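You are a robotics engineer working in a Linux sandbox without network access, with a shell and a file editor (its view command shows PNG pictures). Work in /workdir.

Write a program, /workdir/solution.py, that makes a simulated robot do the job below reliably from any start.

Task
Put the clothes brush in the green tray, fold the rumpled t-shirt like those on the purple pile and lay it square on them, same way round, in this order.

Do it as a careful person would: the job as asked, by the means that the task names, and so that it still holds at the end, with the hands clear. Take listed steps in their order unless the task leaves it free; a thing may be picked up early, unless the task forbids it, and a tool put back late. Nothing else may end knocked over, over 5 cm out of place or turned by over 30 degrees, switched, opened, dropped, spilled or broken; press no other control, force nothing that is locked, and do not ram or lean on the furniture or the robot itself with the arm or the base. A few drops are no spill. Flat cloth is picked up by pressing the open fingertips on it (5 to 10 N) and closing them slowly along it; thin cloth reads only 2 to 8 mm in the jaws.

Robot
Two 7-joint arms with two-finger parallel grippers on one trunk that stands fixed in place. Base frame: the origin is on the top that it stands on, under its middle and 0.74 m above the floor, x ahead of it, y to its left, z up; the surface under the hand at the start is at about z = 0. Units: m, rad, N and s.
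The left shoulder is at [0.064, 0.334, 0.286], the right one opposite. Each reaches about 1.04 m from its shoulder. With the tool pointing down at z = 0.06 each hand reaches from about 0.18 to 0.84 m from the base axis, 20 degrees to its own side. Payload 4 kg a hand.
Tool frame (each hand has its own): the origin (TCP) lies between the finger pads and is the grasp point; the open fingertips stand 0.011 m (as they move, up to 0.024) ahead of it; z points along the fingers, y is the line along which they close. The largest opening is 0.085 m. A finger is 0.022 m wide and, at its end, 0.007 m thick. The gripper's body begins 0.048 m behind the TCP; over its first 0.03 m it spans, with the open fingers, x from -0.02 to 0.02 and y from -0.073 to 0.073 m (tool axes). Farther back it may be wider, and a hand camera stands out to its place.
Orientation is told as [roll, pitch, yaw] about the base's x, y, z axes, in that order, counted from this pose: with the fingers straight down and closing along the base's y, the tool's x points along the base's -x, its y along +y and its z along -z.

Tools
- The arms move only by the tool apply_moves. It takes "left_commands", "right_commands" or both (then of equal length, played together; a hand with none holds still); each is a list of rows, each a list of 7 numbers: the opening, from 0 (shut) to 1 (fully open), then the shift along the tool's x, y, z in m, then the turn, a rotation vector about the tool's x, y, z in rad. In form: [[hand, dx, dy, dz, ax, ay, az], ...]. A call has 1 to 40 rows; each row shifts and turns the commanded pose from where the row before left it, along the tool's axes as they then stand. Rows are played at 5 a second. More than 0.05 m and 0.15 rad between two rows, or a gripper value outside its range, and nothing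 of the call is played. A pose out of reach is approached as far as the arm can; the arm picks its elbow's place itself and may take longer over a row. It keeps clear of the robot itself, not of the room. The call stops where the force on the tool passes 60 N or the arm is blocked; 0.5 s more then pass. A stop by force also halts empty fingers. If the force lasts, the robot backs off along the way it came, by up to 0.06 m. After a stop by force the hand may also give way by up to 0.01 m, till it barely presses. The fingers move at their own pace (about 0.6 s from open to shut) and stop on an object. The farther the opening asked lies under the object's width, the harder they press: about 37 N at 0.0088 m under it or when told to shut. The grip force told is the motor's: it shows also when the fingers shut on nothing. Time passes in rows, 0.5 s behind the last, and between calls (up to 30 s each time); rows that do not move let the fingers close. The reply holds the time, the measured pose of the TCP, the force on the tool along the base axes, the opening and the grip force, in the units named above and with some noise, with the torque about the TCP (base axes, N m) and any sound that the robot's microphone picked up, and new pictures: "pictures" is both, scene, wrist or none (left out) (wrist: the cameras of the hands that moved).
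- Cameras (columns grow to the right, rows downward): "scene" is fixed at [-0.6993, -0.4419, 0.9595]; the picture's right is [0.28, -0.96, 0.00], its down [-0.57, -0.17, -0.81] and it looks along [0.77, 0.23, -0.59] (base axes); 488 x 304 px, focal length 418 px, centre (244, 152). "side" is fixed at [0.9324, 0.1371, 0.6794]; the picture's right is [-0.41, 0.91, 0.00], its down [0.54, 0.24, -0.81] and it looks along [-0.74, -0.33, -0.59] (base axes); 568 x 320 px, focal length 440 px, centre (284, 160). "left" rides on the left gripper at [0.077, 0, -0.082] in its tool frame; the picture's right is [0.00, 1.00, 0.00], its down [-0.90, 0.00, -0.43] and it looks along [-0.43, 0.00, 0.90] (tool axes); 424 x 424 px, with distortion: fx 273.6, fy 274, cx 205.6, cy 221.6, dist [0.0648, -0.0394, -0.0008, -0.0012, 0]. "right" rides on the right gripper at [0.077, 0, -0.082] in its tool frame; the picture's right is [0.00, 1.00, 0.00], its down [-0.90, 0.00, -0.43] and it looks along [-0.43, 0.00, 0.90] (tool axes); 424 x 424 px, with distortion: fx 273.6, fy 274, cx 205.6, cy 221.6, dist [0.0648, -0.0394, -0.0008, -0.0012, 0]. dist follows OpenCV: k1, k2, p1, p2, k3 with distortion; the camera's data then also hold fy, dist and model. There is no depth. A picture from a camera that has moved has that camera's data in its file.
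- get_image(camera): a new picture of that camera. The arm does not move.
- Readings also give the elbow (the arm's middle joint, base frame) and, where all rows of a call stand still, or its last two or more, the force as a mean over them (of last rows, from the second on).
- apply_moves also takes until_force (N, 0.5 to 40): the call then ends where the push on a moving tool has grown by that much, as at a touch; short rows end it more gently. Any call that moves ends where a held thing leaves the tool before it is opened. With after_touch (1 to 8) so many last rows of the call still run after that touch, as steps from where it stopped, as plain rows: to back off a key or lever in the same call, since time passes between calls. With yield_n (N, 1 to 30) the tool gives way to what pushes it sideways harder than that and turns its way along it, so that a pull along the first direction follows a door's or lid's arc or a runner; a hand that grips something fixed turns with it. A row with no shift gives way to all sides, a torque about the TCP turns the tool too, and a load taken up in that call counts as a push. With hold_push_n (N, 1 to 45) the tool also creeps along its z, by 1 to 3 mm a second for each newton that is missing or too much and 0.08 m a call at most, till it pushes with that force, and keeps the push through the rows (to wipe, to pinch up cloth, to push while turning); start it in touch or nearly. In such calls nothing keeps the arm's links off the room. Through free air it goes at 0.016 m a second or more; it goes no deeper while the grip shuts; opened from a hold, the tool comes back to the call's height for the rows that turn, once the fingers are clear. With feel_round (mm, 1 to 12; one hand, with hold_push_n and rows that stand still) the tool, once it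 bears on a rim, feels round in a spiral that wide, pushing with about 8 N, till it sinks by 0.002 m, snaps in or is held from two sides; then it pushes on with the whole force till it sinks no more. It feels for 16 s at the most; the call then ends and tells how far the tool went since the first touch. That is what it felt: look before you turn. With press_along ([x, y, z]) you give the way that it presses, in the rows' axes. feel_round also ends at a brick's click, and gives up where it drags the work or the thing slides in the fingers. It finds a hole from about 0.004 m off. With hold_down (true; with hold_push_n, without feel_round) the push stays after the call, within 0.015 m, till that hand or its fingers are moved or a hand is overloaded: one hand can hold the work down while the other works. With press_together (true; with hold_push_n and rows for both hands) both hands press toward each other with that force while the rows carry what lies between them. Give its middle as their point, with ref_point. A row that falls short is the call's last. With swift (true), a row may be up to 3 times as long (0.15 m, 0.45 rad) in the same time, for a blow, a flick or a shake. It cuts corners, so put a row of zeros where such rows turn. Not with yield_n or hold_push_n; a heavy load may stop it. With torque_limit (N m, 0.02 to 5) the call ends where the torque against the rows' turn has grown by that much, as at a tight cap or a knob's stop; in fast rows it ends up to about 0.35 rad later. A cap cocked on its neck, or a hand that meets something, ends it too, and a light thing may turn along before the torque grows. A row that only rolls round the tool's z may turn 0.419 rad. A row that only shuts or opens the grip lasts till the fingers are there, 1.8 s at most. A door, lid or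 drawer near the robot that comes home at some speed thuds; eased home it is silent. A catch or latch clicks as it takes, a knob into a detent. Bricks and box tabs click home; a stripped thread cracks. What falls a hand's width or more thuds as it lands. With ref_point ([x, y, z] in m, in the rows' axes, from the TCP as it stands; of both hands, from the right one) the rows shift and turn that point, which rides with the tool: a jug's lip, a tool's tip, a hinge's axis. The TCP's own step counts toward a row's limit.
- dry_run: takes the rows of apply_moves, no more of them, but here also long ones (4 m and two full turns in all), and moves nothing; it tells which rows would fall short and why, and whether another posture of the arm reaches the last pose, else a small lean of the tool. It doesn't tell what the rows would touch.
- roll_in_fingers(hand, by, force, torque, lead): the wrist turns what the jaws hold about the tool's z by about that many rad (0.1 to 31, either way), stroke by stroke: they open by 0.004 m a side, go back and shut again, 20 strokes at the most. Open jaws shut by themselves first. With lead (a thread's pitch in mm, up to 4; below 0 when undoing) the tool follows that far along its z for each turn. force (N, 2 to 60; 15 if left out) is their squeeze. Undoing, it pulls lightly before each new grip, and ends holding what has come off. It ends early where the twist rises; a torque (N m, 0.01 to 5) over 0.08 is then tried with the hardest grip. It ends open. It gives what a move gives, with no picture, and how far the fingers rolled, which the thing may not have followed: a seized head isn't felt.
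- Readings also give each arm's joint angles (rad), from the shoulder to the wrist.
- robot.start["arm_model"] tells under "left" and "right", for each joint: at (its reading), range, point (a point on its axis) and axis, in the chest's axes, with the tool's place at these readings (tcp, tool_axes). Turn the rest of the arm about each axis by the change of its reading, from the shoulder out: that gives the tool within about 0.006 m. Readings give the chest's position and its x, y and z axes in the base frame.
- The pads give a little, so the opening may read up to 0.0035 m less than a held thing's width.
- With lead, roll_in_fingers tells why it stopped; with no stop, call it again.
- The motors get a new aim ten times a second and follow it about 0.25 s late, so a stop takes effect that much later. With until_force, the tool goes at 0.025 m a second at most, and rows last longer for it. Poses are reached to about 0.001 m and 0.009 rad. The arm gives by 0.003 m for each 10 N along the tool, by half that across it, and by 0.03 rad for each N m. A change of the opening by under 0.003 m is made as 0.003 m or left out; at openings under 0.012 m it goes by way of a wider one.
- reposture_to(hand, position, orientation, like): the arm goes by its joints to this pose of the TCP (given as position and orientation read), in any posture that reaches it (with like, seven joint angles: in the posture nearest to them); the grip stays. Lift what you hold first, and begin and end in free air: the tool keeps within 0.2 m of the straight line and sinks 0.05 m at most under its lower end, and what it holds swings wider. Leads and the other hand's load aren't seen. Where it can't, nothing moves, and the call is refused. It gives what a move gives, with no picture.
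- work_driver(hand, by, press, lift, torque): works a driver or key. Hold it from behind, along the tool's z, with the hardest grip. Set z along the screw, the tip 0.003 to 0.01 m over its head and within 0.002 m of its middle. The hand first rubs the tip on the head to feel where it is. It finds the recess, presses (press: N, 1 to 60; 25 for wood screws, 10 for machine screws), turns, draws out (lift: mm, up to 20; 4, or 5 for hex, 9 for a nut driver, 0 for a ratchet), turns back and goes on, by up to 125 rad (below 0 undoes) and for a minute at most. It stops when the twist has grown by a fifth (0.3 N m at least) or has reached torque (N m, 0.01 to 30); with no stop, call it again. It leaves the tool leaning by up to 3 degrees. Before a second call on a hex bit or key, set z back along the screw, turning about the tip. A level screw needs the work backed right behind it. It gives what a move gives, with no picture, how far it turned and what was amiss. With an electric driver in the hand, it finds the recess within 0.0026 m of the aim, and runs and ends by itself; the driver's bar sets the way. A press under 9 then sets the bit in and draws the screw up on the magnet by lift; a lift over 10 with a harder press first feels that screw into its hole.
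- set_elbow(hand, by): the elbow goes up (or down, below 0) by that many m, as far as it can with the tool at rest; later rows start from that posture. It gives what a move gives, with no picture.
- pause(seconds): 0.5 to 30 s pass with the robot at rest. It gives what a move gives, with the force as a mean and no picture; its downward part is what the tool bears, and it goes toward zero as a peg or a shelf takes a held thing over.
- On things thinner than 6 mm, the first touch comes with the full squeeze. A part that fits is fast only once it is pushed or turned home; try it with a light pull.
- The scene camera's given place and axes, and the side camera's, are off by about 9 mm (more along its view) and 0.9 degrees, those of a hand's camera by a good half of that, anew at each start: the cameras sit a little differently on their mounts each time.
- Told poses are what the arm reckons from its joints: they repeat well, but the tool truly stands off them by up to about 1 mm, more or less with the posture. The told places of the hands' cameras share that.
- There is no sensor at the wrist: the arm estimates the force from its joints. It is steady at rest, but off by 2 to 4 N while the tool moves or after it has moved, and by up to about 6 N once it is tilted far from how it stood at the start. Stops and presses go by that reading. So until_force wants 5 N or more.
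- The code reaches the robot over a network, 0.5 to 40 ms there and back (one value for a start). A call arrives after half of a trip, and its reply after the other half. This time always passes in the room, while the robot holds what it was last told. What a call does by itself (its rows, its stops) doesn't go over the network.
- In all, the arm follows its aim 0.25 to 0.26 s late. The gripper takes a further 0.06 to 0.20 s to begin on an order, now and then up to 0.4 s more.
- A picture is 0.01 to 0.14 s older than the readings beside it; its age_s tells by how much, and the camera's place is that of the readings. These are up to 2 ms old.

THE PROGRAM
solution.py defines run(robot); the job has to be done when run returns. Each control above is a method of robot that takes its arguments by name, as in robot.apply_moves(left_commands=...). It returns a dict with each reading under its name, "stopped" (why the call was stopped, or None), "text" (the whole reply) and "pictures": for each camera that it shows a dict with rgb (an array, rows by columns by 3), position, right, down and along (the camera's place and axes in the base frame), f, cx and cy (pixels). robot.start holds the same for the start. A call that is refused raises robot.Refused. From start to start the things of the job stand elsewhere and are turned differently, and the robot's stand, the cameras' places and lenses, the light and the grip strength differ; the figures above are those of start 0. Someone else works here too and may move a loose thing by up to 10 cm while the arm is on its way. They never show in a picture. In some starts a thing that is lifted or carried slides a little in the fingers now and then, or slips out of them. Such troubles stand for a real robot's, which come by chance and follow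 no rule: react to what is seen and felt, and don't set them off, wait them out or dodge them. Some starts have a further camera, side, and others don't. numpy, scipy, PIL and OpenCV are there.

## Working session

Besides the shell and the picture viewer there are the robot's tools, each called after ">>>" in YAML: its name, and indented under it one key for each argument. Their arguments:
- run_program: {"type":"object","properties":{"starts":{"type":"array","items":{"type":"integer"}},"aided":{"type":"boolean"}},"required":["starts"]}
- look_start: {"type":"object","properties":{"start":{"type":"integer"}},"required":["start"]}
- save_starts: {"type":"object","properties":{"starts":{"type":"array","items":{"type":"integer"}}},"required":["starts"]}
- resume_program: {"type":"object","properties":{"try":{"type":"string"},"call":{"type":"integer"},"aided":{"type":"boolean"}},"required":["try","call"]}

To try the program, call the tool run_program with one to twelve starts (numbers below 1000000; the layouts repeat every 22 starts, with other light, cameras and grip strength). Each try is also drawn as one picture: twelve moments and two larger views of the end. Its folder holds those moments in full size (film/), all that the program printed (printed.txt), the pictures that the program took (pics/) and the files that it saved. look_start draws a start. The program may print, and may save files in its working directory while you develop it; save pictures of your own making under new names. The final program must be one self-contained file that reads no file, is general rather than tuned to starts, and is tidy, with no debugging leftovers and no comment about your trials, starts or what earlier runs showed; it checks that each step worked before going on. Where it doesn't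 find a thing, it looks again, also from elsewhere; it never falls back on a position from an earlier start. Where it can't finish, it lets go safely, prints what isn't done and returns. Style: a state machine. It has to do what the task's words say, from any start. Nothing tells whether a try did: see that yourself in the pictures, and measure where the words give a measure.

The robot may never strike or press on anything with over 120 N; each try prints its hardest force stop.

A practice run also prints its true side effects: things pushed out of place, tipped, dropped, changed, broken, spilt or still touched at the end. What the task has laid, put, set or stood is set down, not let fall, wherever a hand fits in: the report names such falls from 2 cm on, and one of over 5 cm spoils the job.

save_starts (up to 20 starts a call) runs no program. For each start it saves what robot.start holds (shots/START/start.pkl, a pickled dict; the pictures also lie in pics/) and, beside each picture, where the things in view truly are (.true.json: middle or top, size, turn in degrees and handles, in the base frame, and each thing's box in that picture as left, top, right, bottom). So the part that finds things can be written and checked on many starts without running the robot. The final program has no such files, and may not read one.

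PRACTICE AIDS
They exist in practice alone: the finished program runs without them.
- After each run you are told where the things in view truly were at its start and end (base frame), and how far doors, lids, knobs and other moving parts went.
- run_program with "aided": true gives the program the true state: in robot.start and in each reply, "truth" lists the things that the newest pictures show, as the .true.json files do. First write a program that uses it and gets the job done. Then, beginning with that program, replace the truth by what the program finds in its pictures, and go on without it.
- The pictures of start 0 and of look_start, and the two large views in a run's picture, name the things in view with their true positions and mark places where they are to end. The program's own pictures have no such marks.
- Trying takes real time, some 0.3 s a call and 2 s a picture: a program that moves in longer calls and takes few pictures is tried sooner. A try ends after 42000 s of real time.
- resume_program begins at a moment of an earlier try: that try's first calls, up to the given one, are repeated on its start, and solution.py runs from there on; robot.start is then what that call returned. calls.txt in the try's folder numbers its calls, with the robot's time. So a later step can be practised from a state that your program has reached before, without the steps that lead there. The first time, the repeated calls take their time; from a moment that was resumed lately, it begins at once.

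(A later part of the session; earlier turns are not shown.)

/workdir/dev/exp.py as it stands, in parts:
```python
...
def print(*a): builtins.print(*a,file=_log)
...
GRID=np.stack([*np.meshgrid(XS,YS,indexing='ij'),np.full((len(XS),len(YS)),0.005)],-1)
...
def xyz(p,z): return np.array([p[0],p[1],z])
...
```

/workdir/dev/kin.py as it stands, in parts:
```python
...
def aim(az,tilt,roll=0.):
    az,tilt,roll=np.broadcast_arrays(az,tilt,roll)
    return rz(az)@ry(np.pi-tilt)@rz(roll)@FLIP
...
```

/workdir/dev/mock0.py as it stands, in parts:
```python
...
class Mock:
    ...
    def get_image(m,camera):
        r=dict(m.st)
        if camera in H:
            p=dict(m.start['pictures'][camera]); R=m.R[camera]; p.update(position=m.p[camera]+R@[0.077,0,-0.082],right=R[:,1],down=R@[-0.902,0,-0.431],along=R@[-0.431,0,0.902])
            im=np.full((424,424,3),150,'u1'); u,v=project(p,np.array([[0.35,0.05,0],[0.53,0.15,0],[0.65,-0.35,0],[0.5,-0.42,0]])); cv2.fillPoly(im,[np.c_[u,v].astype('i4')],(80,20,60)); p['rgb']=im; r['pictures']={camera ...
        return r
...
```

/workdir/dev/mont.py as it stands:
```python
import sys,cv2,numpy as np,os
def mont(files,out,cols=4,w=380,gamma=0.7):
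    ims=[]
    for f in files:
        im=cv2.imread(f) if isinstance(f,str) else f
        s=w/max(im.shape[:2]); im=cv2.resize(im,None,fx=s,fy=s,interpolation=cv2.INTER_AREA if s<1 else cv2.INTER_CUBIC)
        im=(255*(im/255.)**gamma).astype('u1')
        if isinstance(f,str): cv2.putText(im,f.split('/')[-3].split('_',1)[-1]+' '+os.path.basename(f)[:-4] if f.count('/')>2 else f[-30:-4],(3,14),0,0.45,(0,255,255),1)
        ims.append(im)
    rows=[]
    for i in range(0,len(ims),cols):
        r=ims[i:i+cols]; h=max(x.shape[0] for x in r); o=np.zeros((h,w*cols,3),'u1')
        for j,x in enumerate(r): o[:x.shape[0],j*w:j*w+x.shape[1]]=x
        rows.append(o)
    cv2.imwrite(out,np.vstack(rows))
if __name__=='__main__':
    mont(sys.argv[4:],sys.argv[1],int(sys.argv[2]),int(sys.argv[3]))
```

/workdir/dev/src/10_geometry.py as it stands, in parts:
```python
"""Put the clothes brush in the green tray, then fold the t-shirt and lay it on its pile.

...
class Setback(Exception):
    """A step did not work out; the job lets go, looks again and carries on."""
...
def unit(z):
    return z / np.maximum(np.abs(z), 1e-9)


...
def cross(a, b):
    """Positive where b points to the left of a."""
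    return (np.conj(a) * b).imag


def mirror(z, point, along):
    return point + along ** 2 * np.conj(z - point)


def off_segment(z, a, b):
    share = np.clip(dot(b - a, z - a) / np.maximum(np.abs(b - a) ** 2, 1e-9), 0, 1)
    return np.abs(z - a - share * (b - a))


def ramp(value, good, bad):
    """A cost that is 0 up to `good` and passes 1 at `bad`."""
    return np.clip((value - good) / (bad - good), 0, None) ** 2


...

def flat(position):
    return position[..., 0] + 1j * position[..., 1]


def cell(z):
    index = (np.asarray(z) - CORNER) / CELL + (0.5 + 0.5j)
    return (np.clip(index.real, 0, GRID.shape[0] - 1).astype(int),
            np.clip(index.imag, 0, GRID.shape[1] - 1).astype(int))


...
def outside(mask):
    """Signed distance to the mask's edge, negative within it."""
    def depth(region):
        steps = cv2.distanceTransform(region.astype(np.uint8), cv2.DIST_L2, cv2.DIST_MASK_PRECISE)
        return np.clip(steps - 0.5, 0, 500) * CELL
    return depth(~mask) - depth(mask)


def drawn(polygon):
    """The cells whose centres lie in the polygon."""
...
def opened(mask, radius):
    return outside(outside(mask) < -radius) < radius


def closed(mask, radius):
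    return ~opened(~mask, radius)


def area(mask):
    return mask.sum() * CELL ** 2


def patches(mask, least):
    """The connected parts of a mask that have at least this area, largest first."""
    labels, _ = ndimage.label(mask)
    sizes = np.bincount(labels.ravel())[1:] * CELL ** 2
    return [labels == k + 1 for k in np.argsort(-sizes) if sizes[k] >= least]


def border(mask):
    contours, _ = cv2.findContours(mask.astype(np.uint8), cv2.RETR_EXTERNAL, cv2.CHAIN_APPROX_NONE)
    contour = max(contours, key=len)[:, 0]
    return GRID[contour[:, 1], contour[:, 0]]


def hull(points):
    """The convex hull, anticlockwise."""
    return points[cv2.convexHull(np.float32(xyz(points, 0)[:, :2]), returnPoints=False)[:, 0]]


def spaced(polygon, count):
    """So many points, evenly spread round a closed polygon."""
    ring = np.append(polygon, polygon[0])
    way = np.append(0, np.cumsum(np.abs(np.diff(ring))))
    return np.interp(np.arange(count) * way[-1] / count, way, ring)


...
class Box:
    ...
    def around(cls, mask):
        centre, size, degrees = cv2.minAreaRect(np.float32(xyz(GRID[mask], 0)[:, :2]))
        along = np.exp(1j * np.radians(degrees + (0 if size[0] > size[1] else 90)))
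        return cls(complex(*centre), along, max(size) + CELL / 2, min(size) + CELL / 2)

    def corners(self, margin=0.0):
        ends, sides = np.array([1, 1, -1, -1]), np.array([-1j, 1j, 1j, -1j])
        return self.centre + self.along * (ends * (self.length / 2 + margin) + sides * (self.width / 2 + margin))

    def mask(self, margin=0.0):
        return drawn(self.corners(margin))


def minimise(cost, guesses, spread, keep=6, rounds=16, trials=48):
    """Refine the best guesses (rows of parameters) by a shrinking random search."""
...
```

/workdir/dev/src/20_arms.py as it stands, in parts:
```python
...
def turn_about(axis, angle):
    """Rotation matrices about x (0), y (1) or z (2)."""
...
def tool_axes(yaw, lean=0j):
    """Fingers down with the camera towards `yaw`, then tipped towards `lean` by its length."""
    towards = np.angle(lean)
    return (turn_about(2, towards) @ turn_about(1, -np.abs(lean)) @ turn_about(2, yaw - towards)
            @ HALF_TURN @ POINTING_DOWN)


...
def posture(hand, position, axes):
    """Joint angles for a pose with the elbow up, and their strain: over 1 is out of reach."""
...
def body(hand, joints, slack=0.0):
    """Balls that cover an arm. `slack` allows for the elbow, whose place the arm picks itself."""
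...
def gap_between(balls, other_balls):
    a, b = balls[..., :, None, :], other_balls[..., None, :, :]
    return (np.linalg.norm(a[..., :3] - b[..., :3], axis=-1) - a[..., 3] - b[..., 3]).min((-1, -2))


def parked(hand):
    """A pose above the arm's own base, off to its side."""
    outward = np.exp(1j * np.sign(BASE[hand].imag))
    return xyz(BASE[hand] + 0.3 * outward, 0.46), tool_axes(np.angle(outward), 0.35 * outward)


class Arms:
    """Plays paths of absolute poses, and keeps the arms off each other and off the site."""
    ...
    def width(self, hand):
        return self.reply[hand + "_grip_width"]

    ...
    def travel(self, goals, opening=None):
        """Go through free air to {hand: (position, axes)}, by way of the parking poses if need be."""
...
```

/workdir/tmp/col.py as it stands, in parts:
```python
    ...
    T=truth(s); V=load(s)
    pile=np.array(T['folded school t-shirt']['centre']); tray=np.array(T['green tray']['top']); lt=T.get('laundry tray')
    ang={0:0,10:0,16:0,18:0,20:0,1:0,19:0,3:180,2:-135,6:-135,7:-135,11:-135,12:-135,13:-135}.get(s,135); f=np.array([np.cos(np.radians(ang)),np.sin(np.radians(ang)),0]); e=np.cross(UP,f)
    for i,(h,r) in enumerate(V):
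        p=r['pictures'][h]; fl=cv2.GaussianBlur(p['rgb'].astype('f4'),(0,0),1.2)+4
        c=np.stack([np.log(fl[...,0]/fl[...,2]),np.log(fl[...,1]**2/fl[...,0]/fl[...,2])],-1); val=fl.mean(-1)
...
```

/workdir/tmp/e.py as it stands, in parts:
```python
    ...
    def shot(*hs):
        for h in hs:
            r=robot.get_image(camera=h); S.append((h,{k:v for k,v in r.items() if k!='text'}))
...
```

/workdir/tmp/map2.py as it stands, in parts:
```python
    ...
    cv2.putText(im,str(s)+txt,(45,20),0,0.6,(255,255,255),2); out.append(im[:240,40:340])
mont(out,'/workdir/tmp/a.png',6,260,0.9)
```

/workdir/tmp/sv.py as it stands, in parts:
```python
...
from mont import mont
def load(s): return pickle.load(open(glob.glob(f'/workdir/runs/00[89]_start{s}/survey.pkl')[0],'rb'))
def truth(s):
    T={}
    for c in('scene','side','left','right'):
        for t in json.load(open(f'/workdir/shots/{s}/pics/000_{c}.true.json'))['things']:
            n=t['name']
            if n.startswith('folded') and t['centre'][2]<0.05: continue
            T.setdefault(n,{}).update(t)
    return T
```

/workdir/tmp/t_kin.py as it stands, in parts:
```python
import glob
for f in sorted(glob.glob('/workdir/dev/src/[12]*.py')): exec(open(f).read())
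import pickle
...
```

```bash
cd /workdir && cat > dev/src/30_sight.py <<'E'
# ----------------------------------------------------------------------------- seeing

UNSEEN, TABLE, FLOOR, PURPLE, GREEN, WOOD, ELSE = range(7)
PILE_HEIGHT, TRAY_HEIGHT, BRUSH_HEIGHT, FURNITURE_HEIGHT = 0.062, 0.025, 0.034, 0.13
PILE_LENGTH, PILE_WIDTH = 0.229, 0.189
# A folded shirt from above, collar towards +x.
PILE_OUTLINE = np.array([-0.114 - 0.094j, 0.094 - 0.094j, 0.114 - 0.052j, 0.1, 0.114 + 0.052j, 0.094 + 0.094j,
                         -0.114 + 0.094j])
FREE_ROWS = 250  # the fingers cover the hand cameras' pictures below this row


def colours(rgb):
    """Warmth, greenness and brightness; the first two do not depend on the exposure."""
    red, green, blue = np.moveaxis(cv2.GaussianBlur(np.float32(rgb), (0, 0), 1.0) + 4, -1, 0)
    return np.log(red / blue), np.log(green * green / (red * blue)), (red + green + blue) / 3


def table_colour(pictures):
    """Warmth and greenness of the table, the least warm of the large bright surfaces."""
    warmth, greenness, brightness = np.concatenate([colours(p["rgb"][:FREE_ROWS]) for p in pictures], 1)
    bright = (brightness > 0.6 * np.percentile(brightness, 90)) & (np.abs(greenness) < 0.4) & (warmth > -0.3)
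    table = bright & (np.abs(warmth - np.percentile(warmth[bright], 10)) < 0.08)
    return np.median(warmth[table]), np.median(greenness[table])


class View:
    """A hand camera's picture, with each pixel sorted by what it shows."""

    def __init__(self, picture, robot_balls, finger_width, white, squint=0j):
        self.picture, self.position = picture, np.asarray(picture["position"])
        axes = np.array([picture["right"], picture["down"], picture["along"]])
        self.axes = Rotation.from_rotvec([squint.imag, squint.real, 0]).as_matrix().T @ axes
        warmth, greenness, brightness = colours(picture["rgb"])
        warmth, greenness = warmth - white[0], greenness - white[1]
        neutral = (np.abs(warmth) < 0.2) & (np.abs(greenness) < 0.2)
        self.light = brightness / (np.percentile(brightness[neutral], 90) if neutral.any() else 128)
        self.labels = np.select(
            [neutral & (self.light > 0.35),
             (greenness < -0.55) & (np.abs(warmth) < 0.45),
             greenness > 0.7,
             (warmth > 0.25) & (warmth < 0.76) & (np.abs(greenness - 0.1) < 0.2) & (self.light > 0.25),
             (warmth > 0.7) & (greenness > -0.1) & (self.light > 0.35)],
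            [TABLE, PURPLE, GREEN, FLOOR, WOOD], ELSE).astype(np.uint8)
        self.hide_robot(robot_balls, finger_width)

    def hide_robot(self, balls, finger_width):
        self.labels[-14:] = UNSEEN
        if finger_width > 0.08:
            self.labels[FREE_ROWS:, :118] = self.labels[FREE_ROWS:, 292:] = UNSEEN
        else:
            self.labels[FREE_ROWS - 10:] = UNSEEN
        for first, second in zip(balls[:-1], balls[1:]):
            for ball in np.linspace(first, second, 4) if np.linalg.norm(first - second) < 0.13 else [first]:
                offset = self.axes @ (ball[:3] - self.position)
                if offset[2] > 0.08 and np.hypot(*offset[:2]) < 1.3 * offset[2]:
                    radius = self.picture["f"] * (ball[3] + 0.008) * np.linalg.norm(offset) / offset[2] ** 2
                    cv2.circle(self.labels, [int(v) for v in self.pixels(ball[:3])], int(radius), UNSEEN, -1)

    def pixels(self, positions):
        offset = (positions - self.position) @ self.axes.T
        x, y = np.clip(np.moveaxis(offset[..., :2] / np.maximum(offset[..., 2:], 1e-3), -1, 0), -1.3, 1.3)
        k1, k2, p1, p2, k3 = self.picture.get("dist", np.zeros(5))
        r2 = x * x + y * y
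        gain = 1 + r2 * (k1 + r2 * (k2 + r2 * k3))
        x, y = x * gain + 2 * p1 * x * y + p2 * (r2 + 2 * x * x), y * gain + p1 * (r2 + 2 * y * y) + 2 * p2 * x * y
        return (np.float32(x * self.picture["f"] + self.picture["cx"]),
                np.float32(y * self.picture.get("fy", self.picture["f"]) + self.picture["cy"]))

    def from_above(self, height=0.0, image=None):
        """The labels (or another image of the picture's size) on the grid, at this height."""
        blend = cv2.INTER_NEAREST if image is None else cv2.INTER_LINEAR
        return cv2.remap(self.labels if image is None else image, *self.pixels(xyz(GRID, height)), blend)

    def shadow(self, box, height):
        """The cells that a box of this height covers or hides."""
        eye = flat(self.position)
        top = eye + (box.corners(0.012) - eye) * self.position[2] / (self.position[2] - height)
        return drawn(hull(np.append(box.corners(0.012), top)))


def merged(views, height=0.0):
    """Labels on the grid, each from the first view that sees the cell."""
    labels = np.zeros(GRID.shape, np.uint8)
    for view in views:
        labels = np.where(labels == UNSEEN, view.from_above(height), labels)
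    return labels


def solid(mask, gap=0.014):
    """A mask with its print, holes and specks removed."""
    return opened(ndimage.binary_fill_holes(closed(ndimage.binary_opening(mask), gap)), 0.004)


def squint_between(first, second):
    """A camera's error of aim, from two views straight down from one point with different yaw."""
    common = (np.abs(GRID - flat(first.position)) < 0.36)
    images = []
    for view in (first, second):
        common &= outside(view.from_above() == UNSEEN) > 0.04
        light = np.log(view.light)
        images.append(view.from_above(image=light - cv2.GaussianBlur(light, (0, 0), 8)))
    try:
        match, warp = cv2.findTransformECC(images[1], images[0], np.eye(2, 3, dtype=np.float32),
                                           cv2.MOTION_TRANSLATION, (3, 60, 1e-5), np.uint8(common), 5)
    except cv2.error:
        return 0j
    shift = CELL * complex(warp[1, 2], warp[0, 2])
    squint = shift / (first.position[2] * (flat(second.axes[0]) - flat(first.axes[0])))
    return squint if match > 0.6 and abs(squint) < 0.035 else 0j


def camera_pose(point, height, yaw, pitch=0.0):
    """The tool's pose that puts its camera there, looking down with the picture's top towards `yaw`."""
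    axes = tool_axes(yaw, (CAMERA_PITCH + pitch) * np.exp(1j * np.asarray(yaw)))
    return xyz(point, height) - axes @ CAMERA_IN_TOOL, axes


class Eyes:
    """Takes the hand cameras to where they see what is asked for."""

    def __init__(self, robot, arms):
        self.robot, self.arms = robot, arms
        self.white, self.squint = {}, dict.fromkeys(HANDS, 0j)

    def shoot(self, hand):
        balls = np.vstack([body(hand, self.arms.joints(hand))[:9], body(OTHER[hand], self.arms.joints(OTHER[hand])),
                           MAST_BALLS])
        return self.robot.get_image(camera=hand)["pictures"][hand], balls, self.arms.width(hand)

    def view(self, hand):
        return View(*self.shoot(hand), self.white[hand], self.squint[hand])

    def survey(self, distance=0.3):
        """Views all round both arms. The first two also tell each camera's colours and aim."""
        shots = {hand: [] for hand in HANDS}
        for swings, yaw in (((0.2, 0.2), 0.55), ((0.2, 0.2), -0.55), ((1.1, -0.4), 0), ((1.1, -1.1), 0),
                            ((-0.4, 1.1), 0), ((-1.1, 1.1), 0)):
            goals = {}
            for hand, swing, side in zip(HANDS, swings, (1, -1)):
                goals[hand] = camera_pose(BASE[hand] + distance * np.exp(1j * side * swing), 0.64,
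                                          side * (swing + yaw))
            self.arms.travel(goals, FULL_OPENING)
            for hand in HANDS:
                shots[hand].append(self.shoot(hand))
        for hand in HANDS:
            self.white[hand] = table_colour([shot[0] for shot in shots[hand]])
            self.squint[hand] = squint_between(*[View(*shot, self.white[hand]) for shot in shots[hand][:2]])
        return [View(*shot, self.white[hand], self.squint[hand]) for hand in HANDS for shot in shots[hand]]

    def look(self, points, height=0.66, unlike=()):
        """One view that shows as many of the points as can be, from elsewhere than the views `unlike`."""
        points = np.atleast_1d(points)
        points = points[::len(points) // 80 + 1]
        distance, swing, yaw, pitch = (values.ravel() for values in np.meshgrid(
            np.arange(0.18, 0.8, 0.05), np.arange(-1.5, 1.55, 0.15), [-0.5, 0, 0.5], [-0.15, 0, 0.2]))
        options = []
        for hand in HANDS:
            eye = BASE[hand] + distance * np.exp(1j * swing)
            positions, axes = camera_pose(eye, height, swing + yaw, pitch)
            joints, strain = posture(hand, positions, axes)
            rays = (xyz(points, 0) - xyz(eye, height)[:, None]) @ axes @ turn_about(1, -CAMERA_PITCH)
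            up, side = rays[..., 0] / rays[..., 2], np.abs(rays[..., 1] / rays[..., 2])
            missed = np.minimum(ramp(up, 0.55, 0.8) + ramp(up, 0.08, -0.1) + ramp(side, 0.5, 0.74), 1).mean(1)
            behind = np.minimum(ramp(off_segment(BASE[OTHER[hand]], eye[:, None], points), 0.12, 0.05), 1).mean(1)
            cost = 6 * (missed + behind) + 2 * strain + np.abs(points.mean() - eye) / height
            for view in unlike:
                cost += 3 * (np.abs(flat(view.position) - eye) < 0.12)
            balls = body(hand, joints, Arms.ELBOW_SLACK)
            room = np.minimum(self.arms.site.gap(balls),
                              gap_between(balls, body(OTHER[hand], posture(OTHER[hand], *parked(OTHER[hand]))[0])))
            best = np.argmin(cost + 99 * (room < 0.04))
            options.append((cost[best], hand, positions[best], axes[best]))
        _, hand, position, axes = min(options, key=lambda option: option[0])
        self.arms.travel({hand: (position, axes), OTHER[hand]: parked(OTHER[hand])}, FULL_OPENING)
        return self.view(hand)


def find_tray(views, within):
    """The green tray's rim, or None."""
    labels = merged(views, TRAY_HEIGHT - 0.004)
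    for patch in patches(solid(labels == GREEN, 0.03) & within, 0.015):
        box = Box.around(patch)
        if 0.18 < box.length < 0.26 and 0.11 < box.width < 0.18:
            return box
    return None


def find_brush(views, within):
    """The brush's wooden back and its height, which follows from its apparent length; or None."""
    for patch in patches(opened(merged(views, 0.065) == WOOD, 0.006) & within, 0.002):
        box = Box.around(patch)
        if 0.115 < box.length < 0.19 and box.width < 0.075:
            return box
    return None


def find_pile(views, near, search=0.12):
    """The pile near a point, with `along` towards its collar, and how ill the outline fits."""
    top, foot = merged(views, PILE_HEIGHT - 0.006), merged(views, 0.01)
    purple = solid(np.isin(top, (PURPLE, WOOD))) & solid(np.isin(foot, (PURPLE, WOOD, UNSEEN)))
    distance, seen = outside(purple), outside(top == UNSEEN) > 0.012
    outline = spaced(PILE_OUTLINE, 48)

    def misfit(params):
        place = params[:, :1] + 1j * params[:, 1:2]
        edge, inner = (place + np.exp(1j * params[:, 2:]) * outline * scale for scale in (1, 0.6))
        return (np.where(at(seen, edge), np.minimum(np.abs(at(distance, edge)), 0.014), 0.007).mean(1)
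                + 0.03 * (at(seen, inner) & ~at(purple, inner)).mean(1))

    guesses = np.random.default_rng(0).uniform(-1, 1, (4000, 3)) * [search, search, np.pi] + [near.real, near.imag, 0]
    (x, y, angle), cost = minimise(misfit, guesses, [0.012, 0.012, 0.12], keep=10)
    pile = Box(complex(x, y), np.exp(1j * angle), PILE_LENGTH, PILE_WIDTH)
    emblem = pile.mask(-0.015) & np.isin(top, (TABLE, ELSE))
    if area(emblem) > 3e-4 and dot(pile.along, GRID[emblem].mean() - pile.centre) > 0.01:
        pile.along = -pile.along
    return pile, cost


class Site:
    """The table top and what stands on it."""

    def __init__(self):
        self.surface = np.zeros(GRID.shape, bool)
        self.obstacles = [(np.zeros(GRID.shape), FURNITURE_HEIGHT)]
        self.pile = self.tray = self.room = self.ease = None

    def chart(self, views):
        """Find the table top, and the furniture on and around it."""
        labels = np.array([view.from_above() for view in views])
        seen = (labels != UNSEEN).sum(0)

        def mostly(*kinds):
            return np.isin(labels, kinds).sum(0) > 0.5 * seen

        bare = patches(opened(closed(mostly(TABLE), 0.01), 0.03), 0.1)
        if not bare:
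            raise Setback("the table was not found")
        extent = drawn(hull(border(bare[0])))
        things = solid(np.isin(labels, (PURPLE, GREEN)).sum(0) > 0.25 * seen, 0.035)
        robot = np.min([np.abs(GRID - point) for point in (0, *BASE.values())], 0) < 0.1
        self.surface = closed(bare[0] | ((things | robot) & extent), 0.02)
        furniture = opened(~self.surface & ~(mostly(FLOOR, TABLE) & ~extent), 0.008)
        self.obstacles = [(outside(furniture), FURNITURE_HEIGHT)]

    def arrange(self, pile, tray):
        """Note where the pile and the tray stand, and so where cloth may lie and hands may work."""
        self.pile, self.tray = pile, tray
        furniture, off_pile, off_tray = self.obstacles[0][0], outside(pile.mask(0.006)), outside(tray.mask())
        self.obstacles[1:] = [(off_pile, PILE_HEIGHT), (off_tray, BRUSH_HEIGHT + 0.004)]
        edge = -outside(self.surface)
        self.room = np.min([edge + 0.015, furniture, off_pile, off_tray,
                            *(np.abs(GRID - point) - 0.055 for point in (0, *BASE.values()))], 0)
        cramped = (ramp(furniture, 0.11, 0.06) + ramp(off_pile, 0.06, 0.025) + ramp(off_tray, 0.05, 0.02)
                   + ramp(edge, 0.045, 0.015))
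        self.ease = {}
        for hand, base in BASE.items():
            reach = np.abs(GRID - base)
            self.ease[hand] = np.minimum(9, cramped + ramp(reach, 0.66, 0.85) + ramp(reach, 0.28, 0.16)
                                         + ramp(off_segment(0, base, GRID), 0.18, 0.115)
                                         + ramp(off_segment(BASE[OTHER[hand]], base, GRID), 0.2, 0.13))

    def gap(self, balls):
        """The least room between an arm (without its fixed column) and the site."""
        balls = balls[..., 4:, :]
        gaps = [np.hypot(np.maximum(at(distance, flat(balls)), 0), np.maximum(balls[..., 2] - height, 0))
                - balls[..., 3] for distance, height in self.obstacles]
        return np.minimum(np.min(gaps, (0, -1)), gap_between(balls, MAST_BALLS))


E
cat > tmp/off.py <<'E'
import glob,pickle,json,sys,time
sys.path.insert(0,'/workdir/dev')
from mont import mont
for f in sorted(glob.glob('/workdir/dev/src/[1-5]*.py')): exec(compile(open(f).read(),f,'exec'))
np.set_printoptions(precision=3,suppress=True,linewidth=200)
def load(s): return pickle.load(open(glob.glob(f'/workdir/runs/00[89]_start{s}/survey.pkl')[0],'rb'))
def truth(s):
    T={}
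    for c in('scene','side','left','right'):
        for t in json.load(open(f'/workdir/shots/{s}/pics/000_{c}.true.json'))['things']:
            n=t['name']
            if n.startswith('folded') and t['centre'][2]<0.05: continue
            T.setdefault(n,{}).update(t)
    return T
def toolpose(p):
    y=p['right']; x=-0.902*p['down']-0.431*p['along']; R=np.stack([x,y,np.cross(x,y)],1); return p['position']-R@CAMERA_IN_TOOL,R
def views(s):
    V=load(s); P=[r['pictures'][h] for h,r in V]; white={h:table_colour([p for p,(g,_) in zip(P[:12],V) if g==h]) for h in HANDS}; out=[]
    for i,(h,r) in enumerate(V):
        o=P[i^1] if i<12 else P[0 if h=='right' else 1]
        balls=np.vstack([body(h,posture(h,*toolpose(P[i]))[0])[:9],body(OTHER[h],posture(OTHER[h],*toolpose(o))[0],0.1),MAST_BALLS])
        out.append(View(P[i],balls,0.085,white[h]))
    return out
def px(z): i=(np.asarray(z)-CORNER)/CELL; return np.int32(np.round(np.stack([i.imag,i.real],-1)))
def poly(im,z,col,closed_=True): cv2.polylines(im,[px(z)],closed_,col,1)
def edge(im,m,col): cv2.drawContours(im,cv2.findContours(m.astype('u1'),cv2.RETR_LIST,cv2.CHAIN_APPROX_NONE)[0],-1,col,1)
def up(im): return np.ascontiguousarray(im[::-1,::-1])
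PAL=np.array([(0,0,0),(200,200,200),(90,140,170),(140,30,140),(40,160,40),(0,140,255),(120,60,30)],'u1')
E
cat > tmp/t_site.py <<'E'
exec(open('/workdir/tmp/off.py').read())
out=[]; sites={}
for s in range(22):
    t0=time.time(); V=views(s); W=[v for i,v in enumerate(V[:12]) if i not in(4,11)]; T=truth(s); site=Site(); site.chart(W)
    def nearest(z): return sorted(W,key=lambda v:abs(flat(v.position)-z))
    tray=find_tray(W,site.surface); brush=find_brush(W,site.surface)
    if tray is None or brush is None: print(s,'missing',tray,brush); continue
    pile,c=find_pile(nearest(brush.centre),brush.centre); site.arrange(pile,tray); sites[s]=site
    def err(b,t,per): return '(%3.0f mm %4.0f deg %.3f %.3f)'%(1e3*abs(b.centre-complex(*t.get('centre',t.get('top'))[:2])),(np.degrees(np.angle(b.along))-t['yaw']-90+per/2)%per-per/2,b.length,b.width)
    p2,c2=find_pile(V[12:13],brush.centre); b2=find_brush(V[12:13],site.surface)
    print(s,'tray',err(tray,T['green tray'],180),'brush',err(brush,T['clothes brush'],180),'pile',err(pile,T['folded school t-shirt'],360)[:17],'%.4f'%c,err(p2,T['folded school t-shirt'],360)[:17],'%.4f'%c2,b2 and err(b2,T['clothes brush'],180),'%.1f'%(time.time()-t0))
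    im=PAL[merged(W)]; edge(im,site.surface,(255,255,0)); edge(im,site.obstacles[0][0]<0,(0,0,255)); poly(im,pile.corners(),(0,255,255)); poly(im,tray.corners(),(0,255,255))
    if s in(0,1,2,3,4,5,9,11,14,19,21,6): out.append(up(im))
mont(out,'/workdir/tmp/a.png',4,380,1)
pickle.dump({s:v.__dict__ for s,v in sites.items()},open('/workdir/tmp/sites.pkl','wb'))
E
python3 tmp/t_site.py
```

```text
0 tray (  2 mm   -1 deg 0.224 0.141) brush ( 11 mm   -1 deg 0.153 0.041) pile (  6 mm    2 deg  0.0041 (  6 mm    2 deg  0.0050 (  6 mm    1 deg 0.155 0.040) 0.8
1 tray (  4 mm    0 deg 0.210 0.139) brush (  6 mm    0 deg 0.152 0.043) pile (  5 mm    1 deg  0.0068 ( 13 mm    2 deg  0.0072 (  7 mm    0 deg 0.159 0.045) 0.7
2 tray (  8 mm   -0 deg 0.213 0.141) brush ( 11 mm   -0 deg 0.156 0.042) pile (  3 mm    2 deg  0.0044 (  9 mm    3 deg  0.0050 (  7 mm    1 deg 0.161 0.044) 0.8
3 missing Box(centre=(0.16937881708145142-0.5167478919029236j), along=np.complex128(0.8725060429882189+0.4886033206488065j), length=0.215868647813797, width=0.13001410257816315) None
4 tray (  6 mm   -1 deg 0.222 0.133) brush ( 12 mm    0 deg 0.153 0.041) pile (  3 mm    3 deg  0.0070 ( 12 mm    4 deg  0.0061 (  6 mm    0 deg 0.160 0.045) 0.8
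5 tray (  7 mm   -1 deg 0.212 0.135) brush ( 21 mm   -1 deg 0.160 0.048) pile ( 13 mm    3 deg  0.0046 ( 11 mm    1 deg  0.0035 (  6 mm   -0 deg 0.168 0.048) 0.8
6 tray (  4 mm    0 deg 0.212 0.138) brush ( 12 mm   -0 deg 0.154 0.042) pile (  2 mm    2 deg  0.0063 ( 10 mm    2 deg  0.0051 (  6 mm   -0 deg 0.167 0.046) 0.7
7 tray (  2 mm   -1 deg 0.213 0.139) brush (  7 mm   -0 deg 0.154 0.044) pile (  4 mm    1 deg  0.0047 (  8 mm    0 deg  0.0068 ( 10 mm   -1 deg 0.161 0.045) 0.8
8 tray (  8 mm   -1 deg 0.212 0.134) brush (  3 mm   -0 deg 0.154 0.041) pile (  7 mm   -1 deg  0.0052 (  5 mm   -2 deg  0.0049 ( 10 mm   -0 deg 0.159 0.045) 0.7
9 tray (  8 mm   -0 deg 0.215 0.130) brush ( 10 mm   -1 deg 0.150 0.041) pile (  6 mm   -0 deg  0.0067 (  5 mm    7 deg  0.0072 (  7 mm   -1 deg 0.156 0.043) 0.7
10 tray ( 10 mm   -0 deg 0.215 0.137) brush (  3 mm   -1 deg 0.142 0.042) pile (  4 mm   -0 deg  0.0039 (  5 mm   -0 deg  0.0044 (  7 mm    1 deg 0.159 0.043) 0.7
11 tray ( 12 mm    1 deg 0.211 0.140) brush ( 11 mm    0 deg 0.156 0.045) pile (  6 mm   -0 deg  0.0048 (  5 mm   -0 deg  0.0036 ( 11 mm    1 deg 0.167 0.047) 0.8
12 tray (  9 mm   -0 deg 0.211 0.134) brush (  2 mm   -1 deg 0.154 0.041) pile (  7 mm   -4 deg  0.0051 (  6 mm   -4 deg  0.0074 (  6 mm   -1 deg 0.156 0.043) 0.7
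13 tray ( 17 mm    1 deg 0.220 0.138) brush ( 19 mm    1 deg 0.157 0.044) pile ( 13 mm    1 deg  0.0047 (  6 mm    9 deg  0.0075 (  8 mm    0 deg 0.156 0.043) 0.8
14 tray (  9 mm   -0 deg 0.214 0.137) brush (  4 mm   -2 deg 0.155 0.044) pile (  7 mm    3 deg  0.0068 ( 10 mm    3 deg  0.0063 (  7 mm   -1 deg 0.160 0.046) 0.8
15 tray (  1 mm    0 deg 0.212 0.131) brush ( 15 mm   -2 deg 0.152 0.043) pile (  7 mm    2 deg  0.0065 (  6 mm    5 deg  0.0058 (  7 mm   -0 deg 0.162 0.046) 0.7
16 tray (  4 mm    0 deg 0.219 0.138) brush (  1 mm   -0 deg 0.151 0.042) pile (  4 mm    3 deg  0.0055 (  3 mm    3 deg  0.0054 (  5 mm    1 deg 0.157 0.043) 0.8
17 tray (  8 mm    0 deg 0.216 0.133) brush ( 11 mm    0 deg 0.150 0.038) pile (  7 mm   -2 deg  0.0040 (  8 mm    2 deg  0.0041 (  4 mm    0 deg 0.154 0.038) 0.9
18 tray (  5 mm   -1 deg 0.209 0.144) brush ( 10 mm   -1 deg 0.156 0.043) pile ( 10 mm    0 deg  0.0045 (  6 mm   -0 deg  0.0039 (  7 mm   -0 deg 0.164 0.043) 0.7
19 tray ( 11 mm    1 deg 0.212 0.134) brush ( 15 mm    1 deg 0.150 0.041) pile ( 11 mm    2 deg  0.0050 (  8 mm   -5 deg  0.0064 (  9 mm   -1 deg 0.156 0.040) 0.7
20 tray (  5 mm   -1 deg 0.214 0.150) brush (  3 mm   -2 deg 0.150 0.040) pile (  2 mm   -1 deg  0.0054 (  4 mm   -2 deg  0.0060 (  7 mm   -1 deg 0.155 0.041) 0.7
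21 missing None Box(centre=(0.5118540525436401+0.49372434616088867j), along=np.complex128(-0.8837878296566558+0.46788788416754057j), length=0.15442740511894226, width=0.03984691542387009)
```

View /workdir/tmp/a.png

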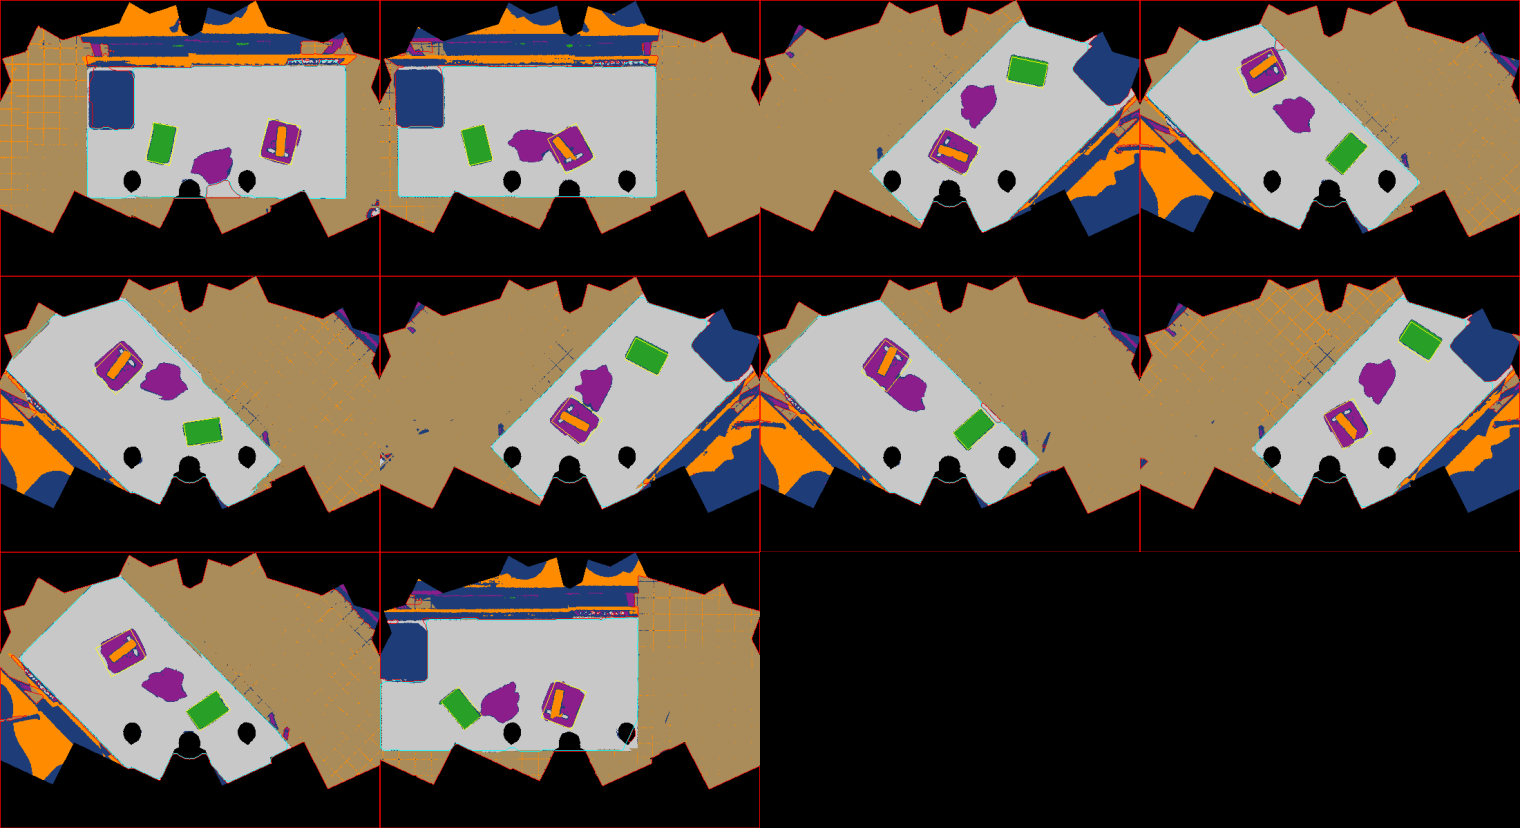

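```bash
cd /workdir && python3 - <<'E'
p='dev/src/30_sight.py'; s=open(p).read()
a=s.index("        bare = patches(opened(closed(mostly(TABLE)"); b=s.index("        furniture = opened(~self.surface")
s=s[:a]+'''        things = solid(np.isin(labels, (PURPLE, GREEN)).sum(0) > 0.25 * seen, 0.035)
        robot = np.min([np.abs(GRID - point) for point in (0, *BASE.values())], 0) < 0.1
        tops = patches(opened(closed(mostly(TABLE) | things | robot, 0.015), 0.03), 0.2)
        bare = opened(mostly(TABLE), 0.015) & (tops[0] if tops else False)
        if area(bare) < 0.1:
            raise Setback("the table was not found")
        extent = drawn(hull(GRID[bare]))
        self.surface = tops[0] & extent
'''+s[b:]
open(p,'w').write(s)
E
python3 tmp/t_site.py | grep -E '^(3|21) '
cat > dev/src/40_shirt.py <<'E'
# ----------------------------------------------------------------------------- the shirt

# The spread shirt in its own plane: x across, y from the hem to the collar.
HEM, ARMPIT, CUFF, SLEEVE, NECK, THROAT = 0.145, 0.145 + 0.25j, 0.22 + 0.23j, 0.255 + 0.31j, 0.052 + 0.415j, 0.4j
HALF_OUTLINE = np.array([HEM, ARMPIT, CUFF, SLEEVE, NECK])
OUTLINE = np.concatenate([HALF_OUTLINE, [THROAT], -np.conj(HALF_OUTLINE[::-1])])
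OFF_SHIRT = outside(drawn(OUTLINE))
MIDDLE = 0.22j
EMBLEM = Box(0.26j, 1j, 0.11, 0.13)


@dataclass
class Lie:
    """How the shirt lies: placed at `origin`, turned by `turn`, and flat but for one crease.

    What would be to the right of the line through `crease` along `ridge` is folded over to its left.
    The fields may be arrays, to try many lies at once.
    """
    origin: complex
    turn: complex
    crease: complex = -9j
    ridge: complex = 1

    def spread(self, own):
        return self.origin + self.turn * own

    def own(self, point):
        return (point - self.origin) / self.turn

    def depth(self, point):
        return cross(self.ridge, point - self.crease)

    def across(self, point):
        return mirror(point, self.crease, self.ridge)

    def place(self, own):
        point = self.spread(own)
        return np.where(self.depth(point) < 0, self.across(point), point)

    def layers(self, point):
        """The signed distances of a point from the unfolded part and from the flap."""
        return at(OFF_SHIRT, self.own(point)), at(OFF_SHIRT, self.own(self.across(point)))

    def off(self, point):
        return np.maximum(np.minimum(*self.layers(point)), -self.depth(point))


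def fit_lie(mask, creased):
    """The lie that best explains a silhouette, and its misfit in metres."""
    distance, contour = outside(mask), border(mask)
    edge, outline, middle = spaced(contour, 64), spaced(OUTLINE, 56), GRID[mask].mean()
    rng = np.random.default_rng(0)

    def lies(params):
        x, y, angle, offset, slant = np.moveaxis(params[..., None], -2, 0)
        turn, ridge = np.exp(1j * angle), np.exp(1j * slant)
        return Lie(x + 1j * y - turn * MIDDLE, turn, middle - 1j * ridge * offset, ridge)

    def misfit(params):
        lie = lies(params)
        return (np.clip(at(distance, lie.place(outline)), 0, 0.04).mean(1)
                + np.minimum(np.abs(lie.off(edge)), 0.04).mean(1))

    creases = [(9.0, 0.0)]
    if creased:
        ring = hull(contour)
        ring = ring[np.isin(np.float32(ring.real), cv2.approxPolyDP(np.float32(xyz(ring, 0)[:, :2]), 0.01, True)[:, 0, 0])]
        sides = np.roll(ring, -1) - ring
        creases = [(cross(unit(sides[k]), middle - ring[k]), np.angle(sides[k]))
                   for k in np.argsort(-np.abs(sides))[:7] if abs(sides[k]) > 0.07]
    fits = []
    for offset, slant in creases:
        guesses = rng.uniform(-1, 1, (2500, 5)) * [0.12, 0.12, np.pi, 0, 0] + [middle.real, middle.imag, 0, offset, slant]
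        fits.append(minimise(misfit, guesses, [0.02, 0.02, 0.12, 0.006, 0.03], keep=5, rounds=14, trials=40))
    params, cost = min(fits, key=lambda fit: fit[1])
    return Lie(*(complex(value[0]) for value in vars(lies(params)).values())), cost


E
cat > tmp/t_fit.py <<'E'
exec(open('/workdir/tmp/off.py').read())
import os
def pic(f):
    j=json.load(open(f[:-4]+'.json')); j=j.get('camera',j) if isinstance(j.get('camera'),dict) else j
    p={k:(np.array(v) if isinstance(v,list) else v) for k,v in j.items()}; p['rgb']=cv2.imread(f)[:,:,::-1].copy(); return p
def data():
    D=[]
    for s in(0,10,16,18,20,22,32,38,40,42,44,54):
        fs=sorted(f for f in glob.glob(f'/workdir/runs/007_start{s}/pics/*.png') if ('left' in f or 'right' in f) and '000_' not in f); p=pic(fs[2])
        v=View(p,MAST_BALLS,0.085,table_colour([p])); lab=v.from_above(0.004); m=patches(solid(lab==PURPLE)&(GRID.real<0.73)&(GRID.imag>-0.45),0.01)[0]
        D.append((s,v,m))
    return D
if __name__=='__main__':
    out=[]
    for s,v,m in data():
        t=time.time(); lie,c=fit_lie(m,True); _,c0=fit_lie(m,False)
        im=v.from_above(0.004,v.picture['rgb'])[:,:,::-1].copy(); poly(im,lie.place(spaced(OUTLINE,200)),(0,255,255)); im=up(im[190:320,150:330]); im=cv2.resize(im,None,fx=2,fy=2)
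        cv2.putText(im,'%d %.1f %.1f a%.3f %.1fs'%(s,1e3*c,1e3*c0,area(m),time.time()-t),(3,250),0,0.5,(255,255,255),1); out.append(im)
    mont(out,'/workdir/tmp/a.png',4,360,0.7)
E
cat runs/007_start0/pics/011_left.json; python3 tmp/t_fit.py
```

```text
3 tray (  5 mm    0 deg 0.216 0.130) brush ( 11 mm    1 deg 0.145 0.039) pile (  5 mm    2 deg  0.0051 ( 19 mm   90 deg  0.0061 (  5 mm    1 deg 0.154 0.042) 0.7
21 tray (  7 mm   -2 deg 0.214 0.137) brush (  7 mm   -1 deg 0.154 0.040) pile (  6 mm   -6 deg  0.0065 (  5 mm    2 deg  0.0055 (  7 mm   -1 deg 0.160 0.044) 0.8
{"position": [0.5009, -0.0998, 0.6796], "right": [0.0024, -1.0, 0.0006], "down": [-0.9729, -0.0024, -0.2311], "along": [0.2311, 0.0001, -0.9729], "f": 273.6, "cx": 205.6, "cy": 221.6, "fy": 274.0, "dist": [0.0648, -0.0394, -0.0008, -0.0012, 0], "model": "radial", "age_s": 0.027}
```

View /workdir/tmp/a.png

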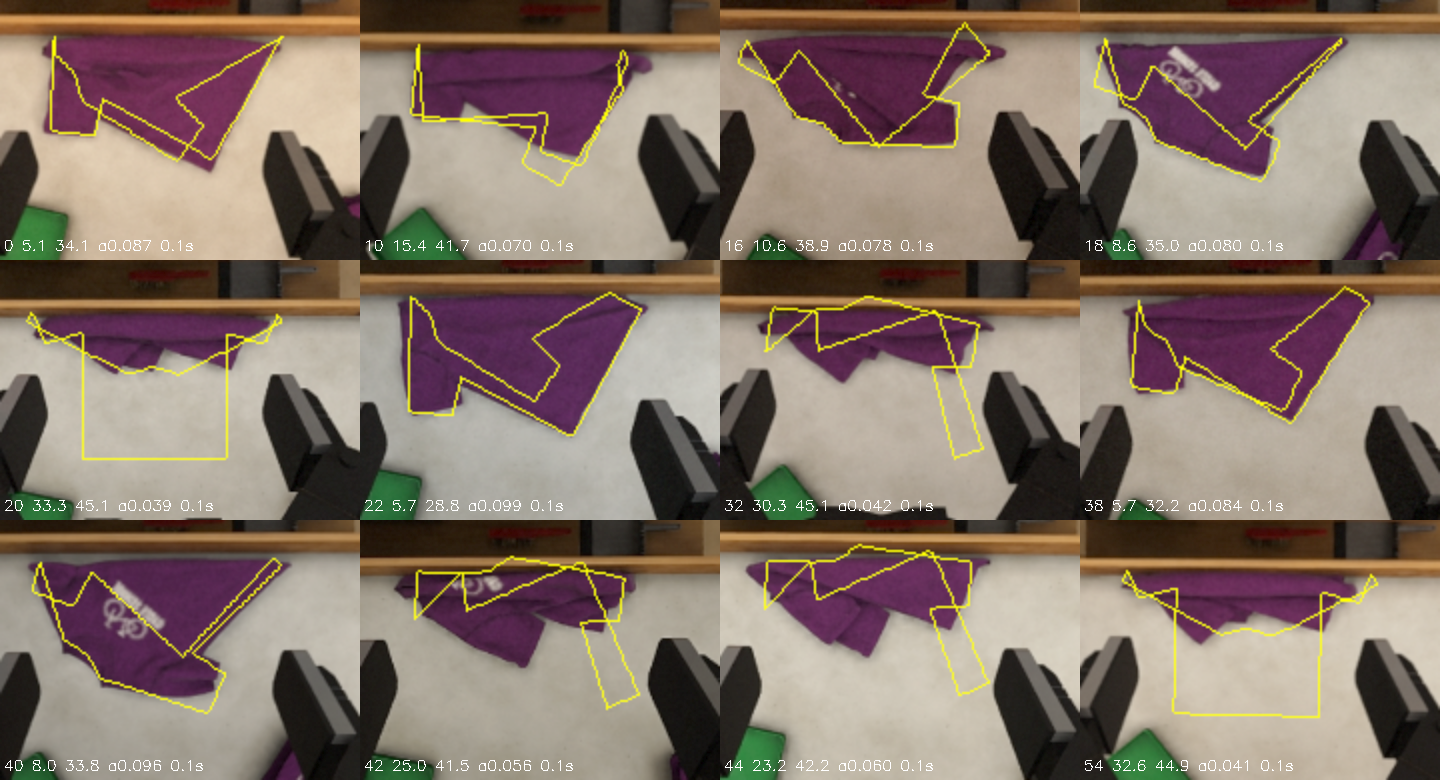

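```bash
cd /workdir && cat > tmp/t_tpl.py <<'E'
src=open('/workdir/tmp/t_fit.py').read().split("if __name__")[0]; exec(src)
D=[d for d in data() if d[0] in(0,18,22,38,40)]
x=np.array([0.15,0.15,0.25,0.225,0.23,0.26,0.31,0.052,0.425,0.41])
def setp(x):
    global OUTLINE,OFF_SHIRT
    Hh=np.array([x[0],x[1]+1j*x[2],x[3]+1j*x[4],x[5]+1j*x[6],x[7]+1j*x[8]]); OUTLINE=np.concatenate([Hh,[1j*x[9]],-np.conj(Hh[::-1])]); OFF_SHIRT=outside(drawn(OUTLINE))
def cost(x):
    setp(x); return np.mean([fit_lie(m,True)[1] for s,v,m in D])
best=cost(x)
for st in(0.008,0.008,0.004,0.004):
    for i in range(len(x)):
        for d in(st,-st):
            y=x.copy(); y[i]+=d
            if i<2: y[:2]=y[i]
            if i>7: y[8:]=x[8:]+d
            c=cost(y)
            if c<best: x,best=y,c; break
    print(x,best)
setp(x); out=[]
for s,v,m in D:
    lie,c=fit_lie(m,True)
    im=v.from_above(0.004,v.picture['rgb'])[:,:,::-1].copy(); im=cv2.resize(im,None,fx=3,fy=3,interpolation=cv2.INTER_CUBIC); z=lie.place(spaced(OUTLINE,200)); i=(z-CORNER)/CELL*3+1+1j
    cv2.polylines(im,[np.int32(np.round(np.c_[i.imag,i.real]))],True,(0,255,255),1); out.append(up(im[600:960,480:960]))
mont(out,'/workdir/tmp/a.png',3,480,0.7)
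E
time python3 tmp/t_tpl.py
```

```text
[0.15  0.15  0.242 0.217 0.238 0.252 0.302 0.052 0.417 0.402] 0.00581945456090448
[0.15  0.15  0.234 0.209 0.238 0.244 0.302 0.06  0.417 0.402] 0.005312062940031491
[0.15  0.15  0.23  0.209 0.238 0.24  0.302 0.056 0.417 0.402] 0.005233583332712525
[0.15  0.15  0.23  0.205 0.234 0.24  0.302 0.056 0.417 0.402] 0.005181576841721754
real	0m34.507s
user	0m35.386s
sys	0m0.361s
```

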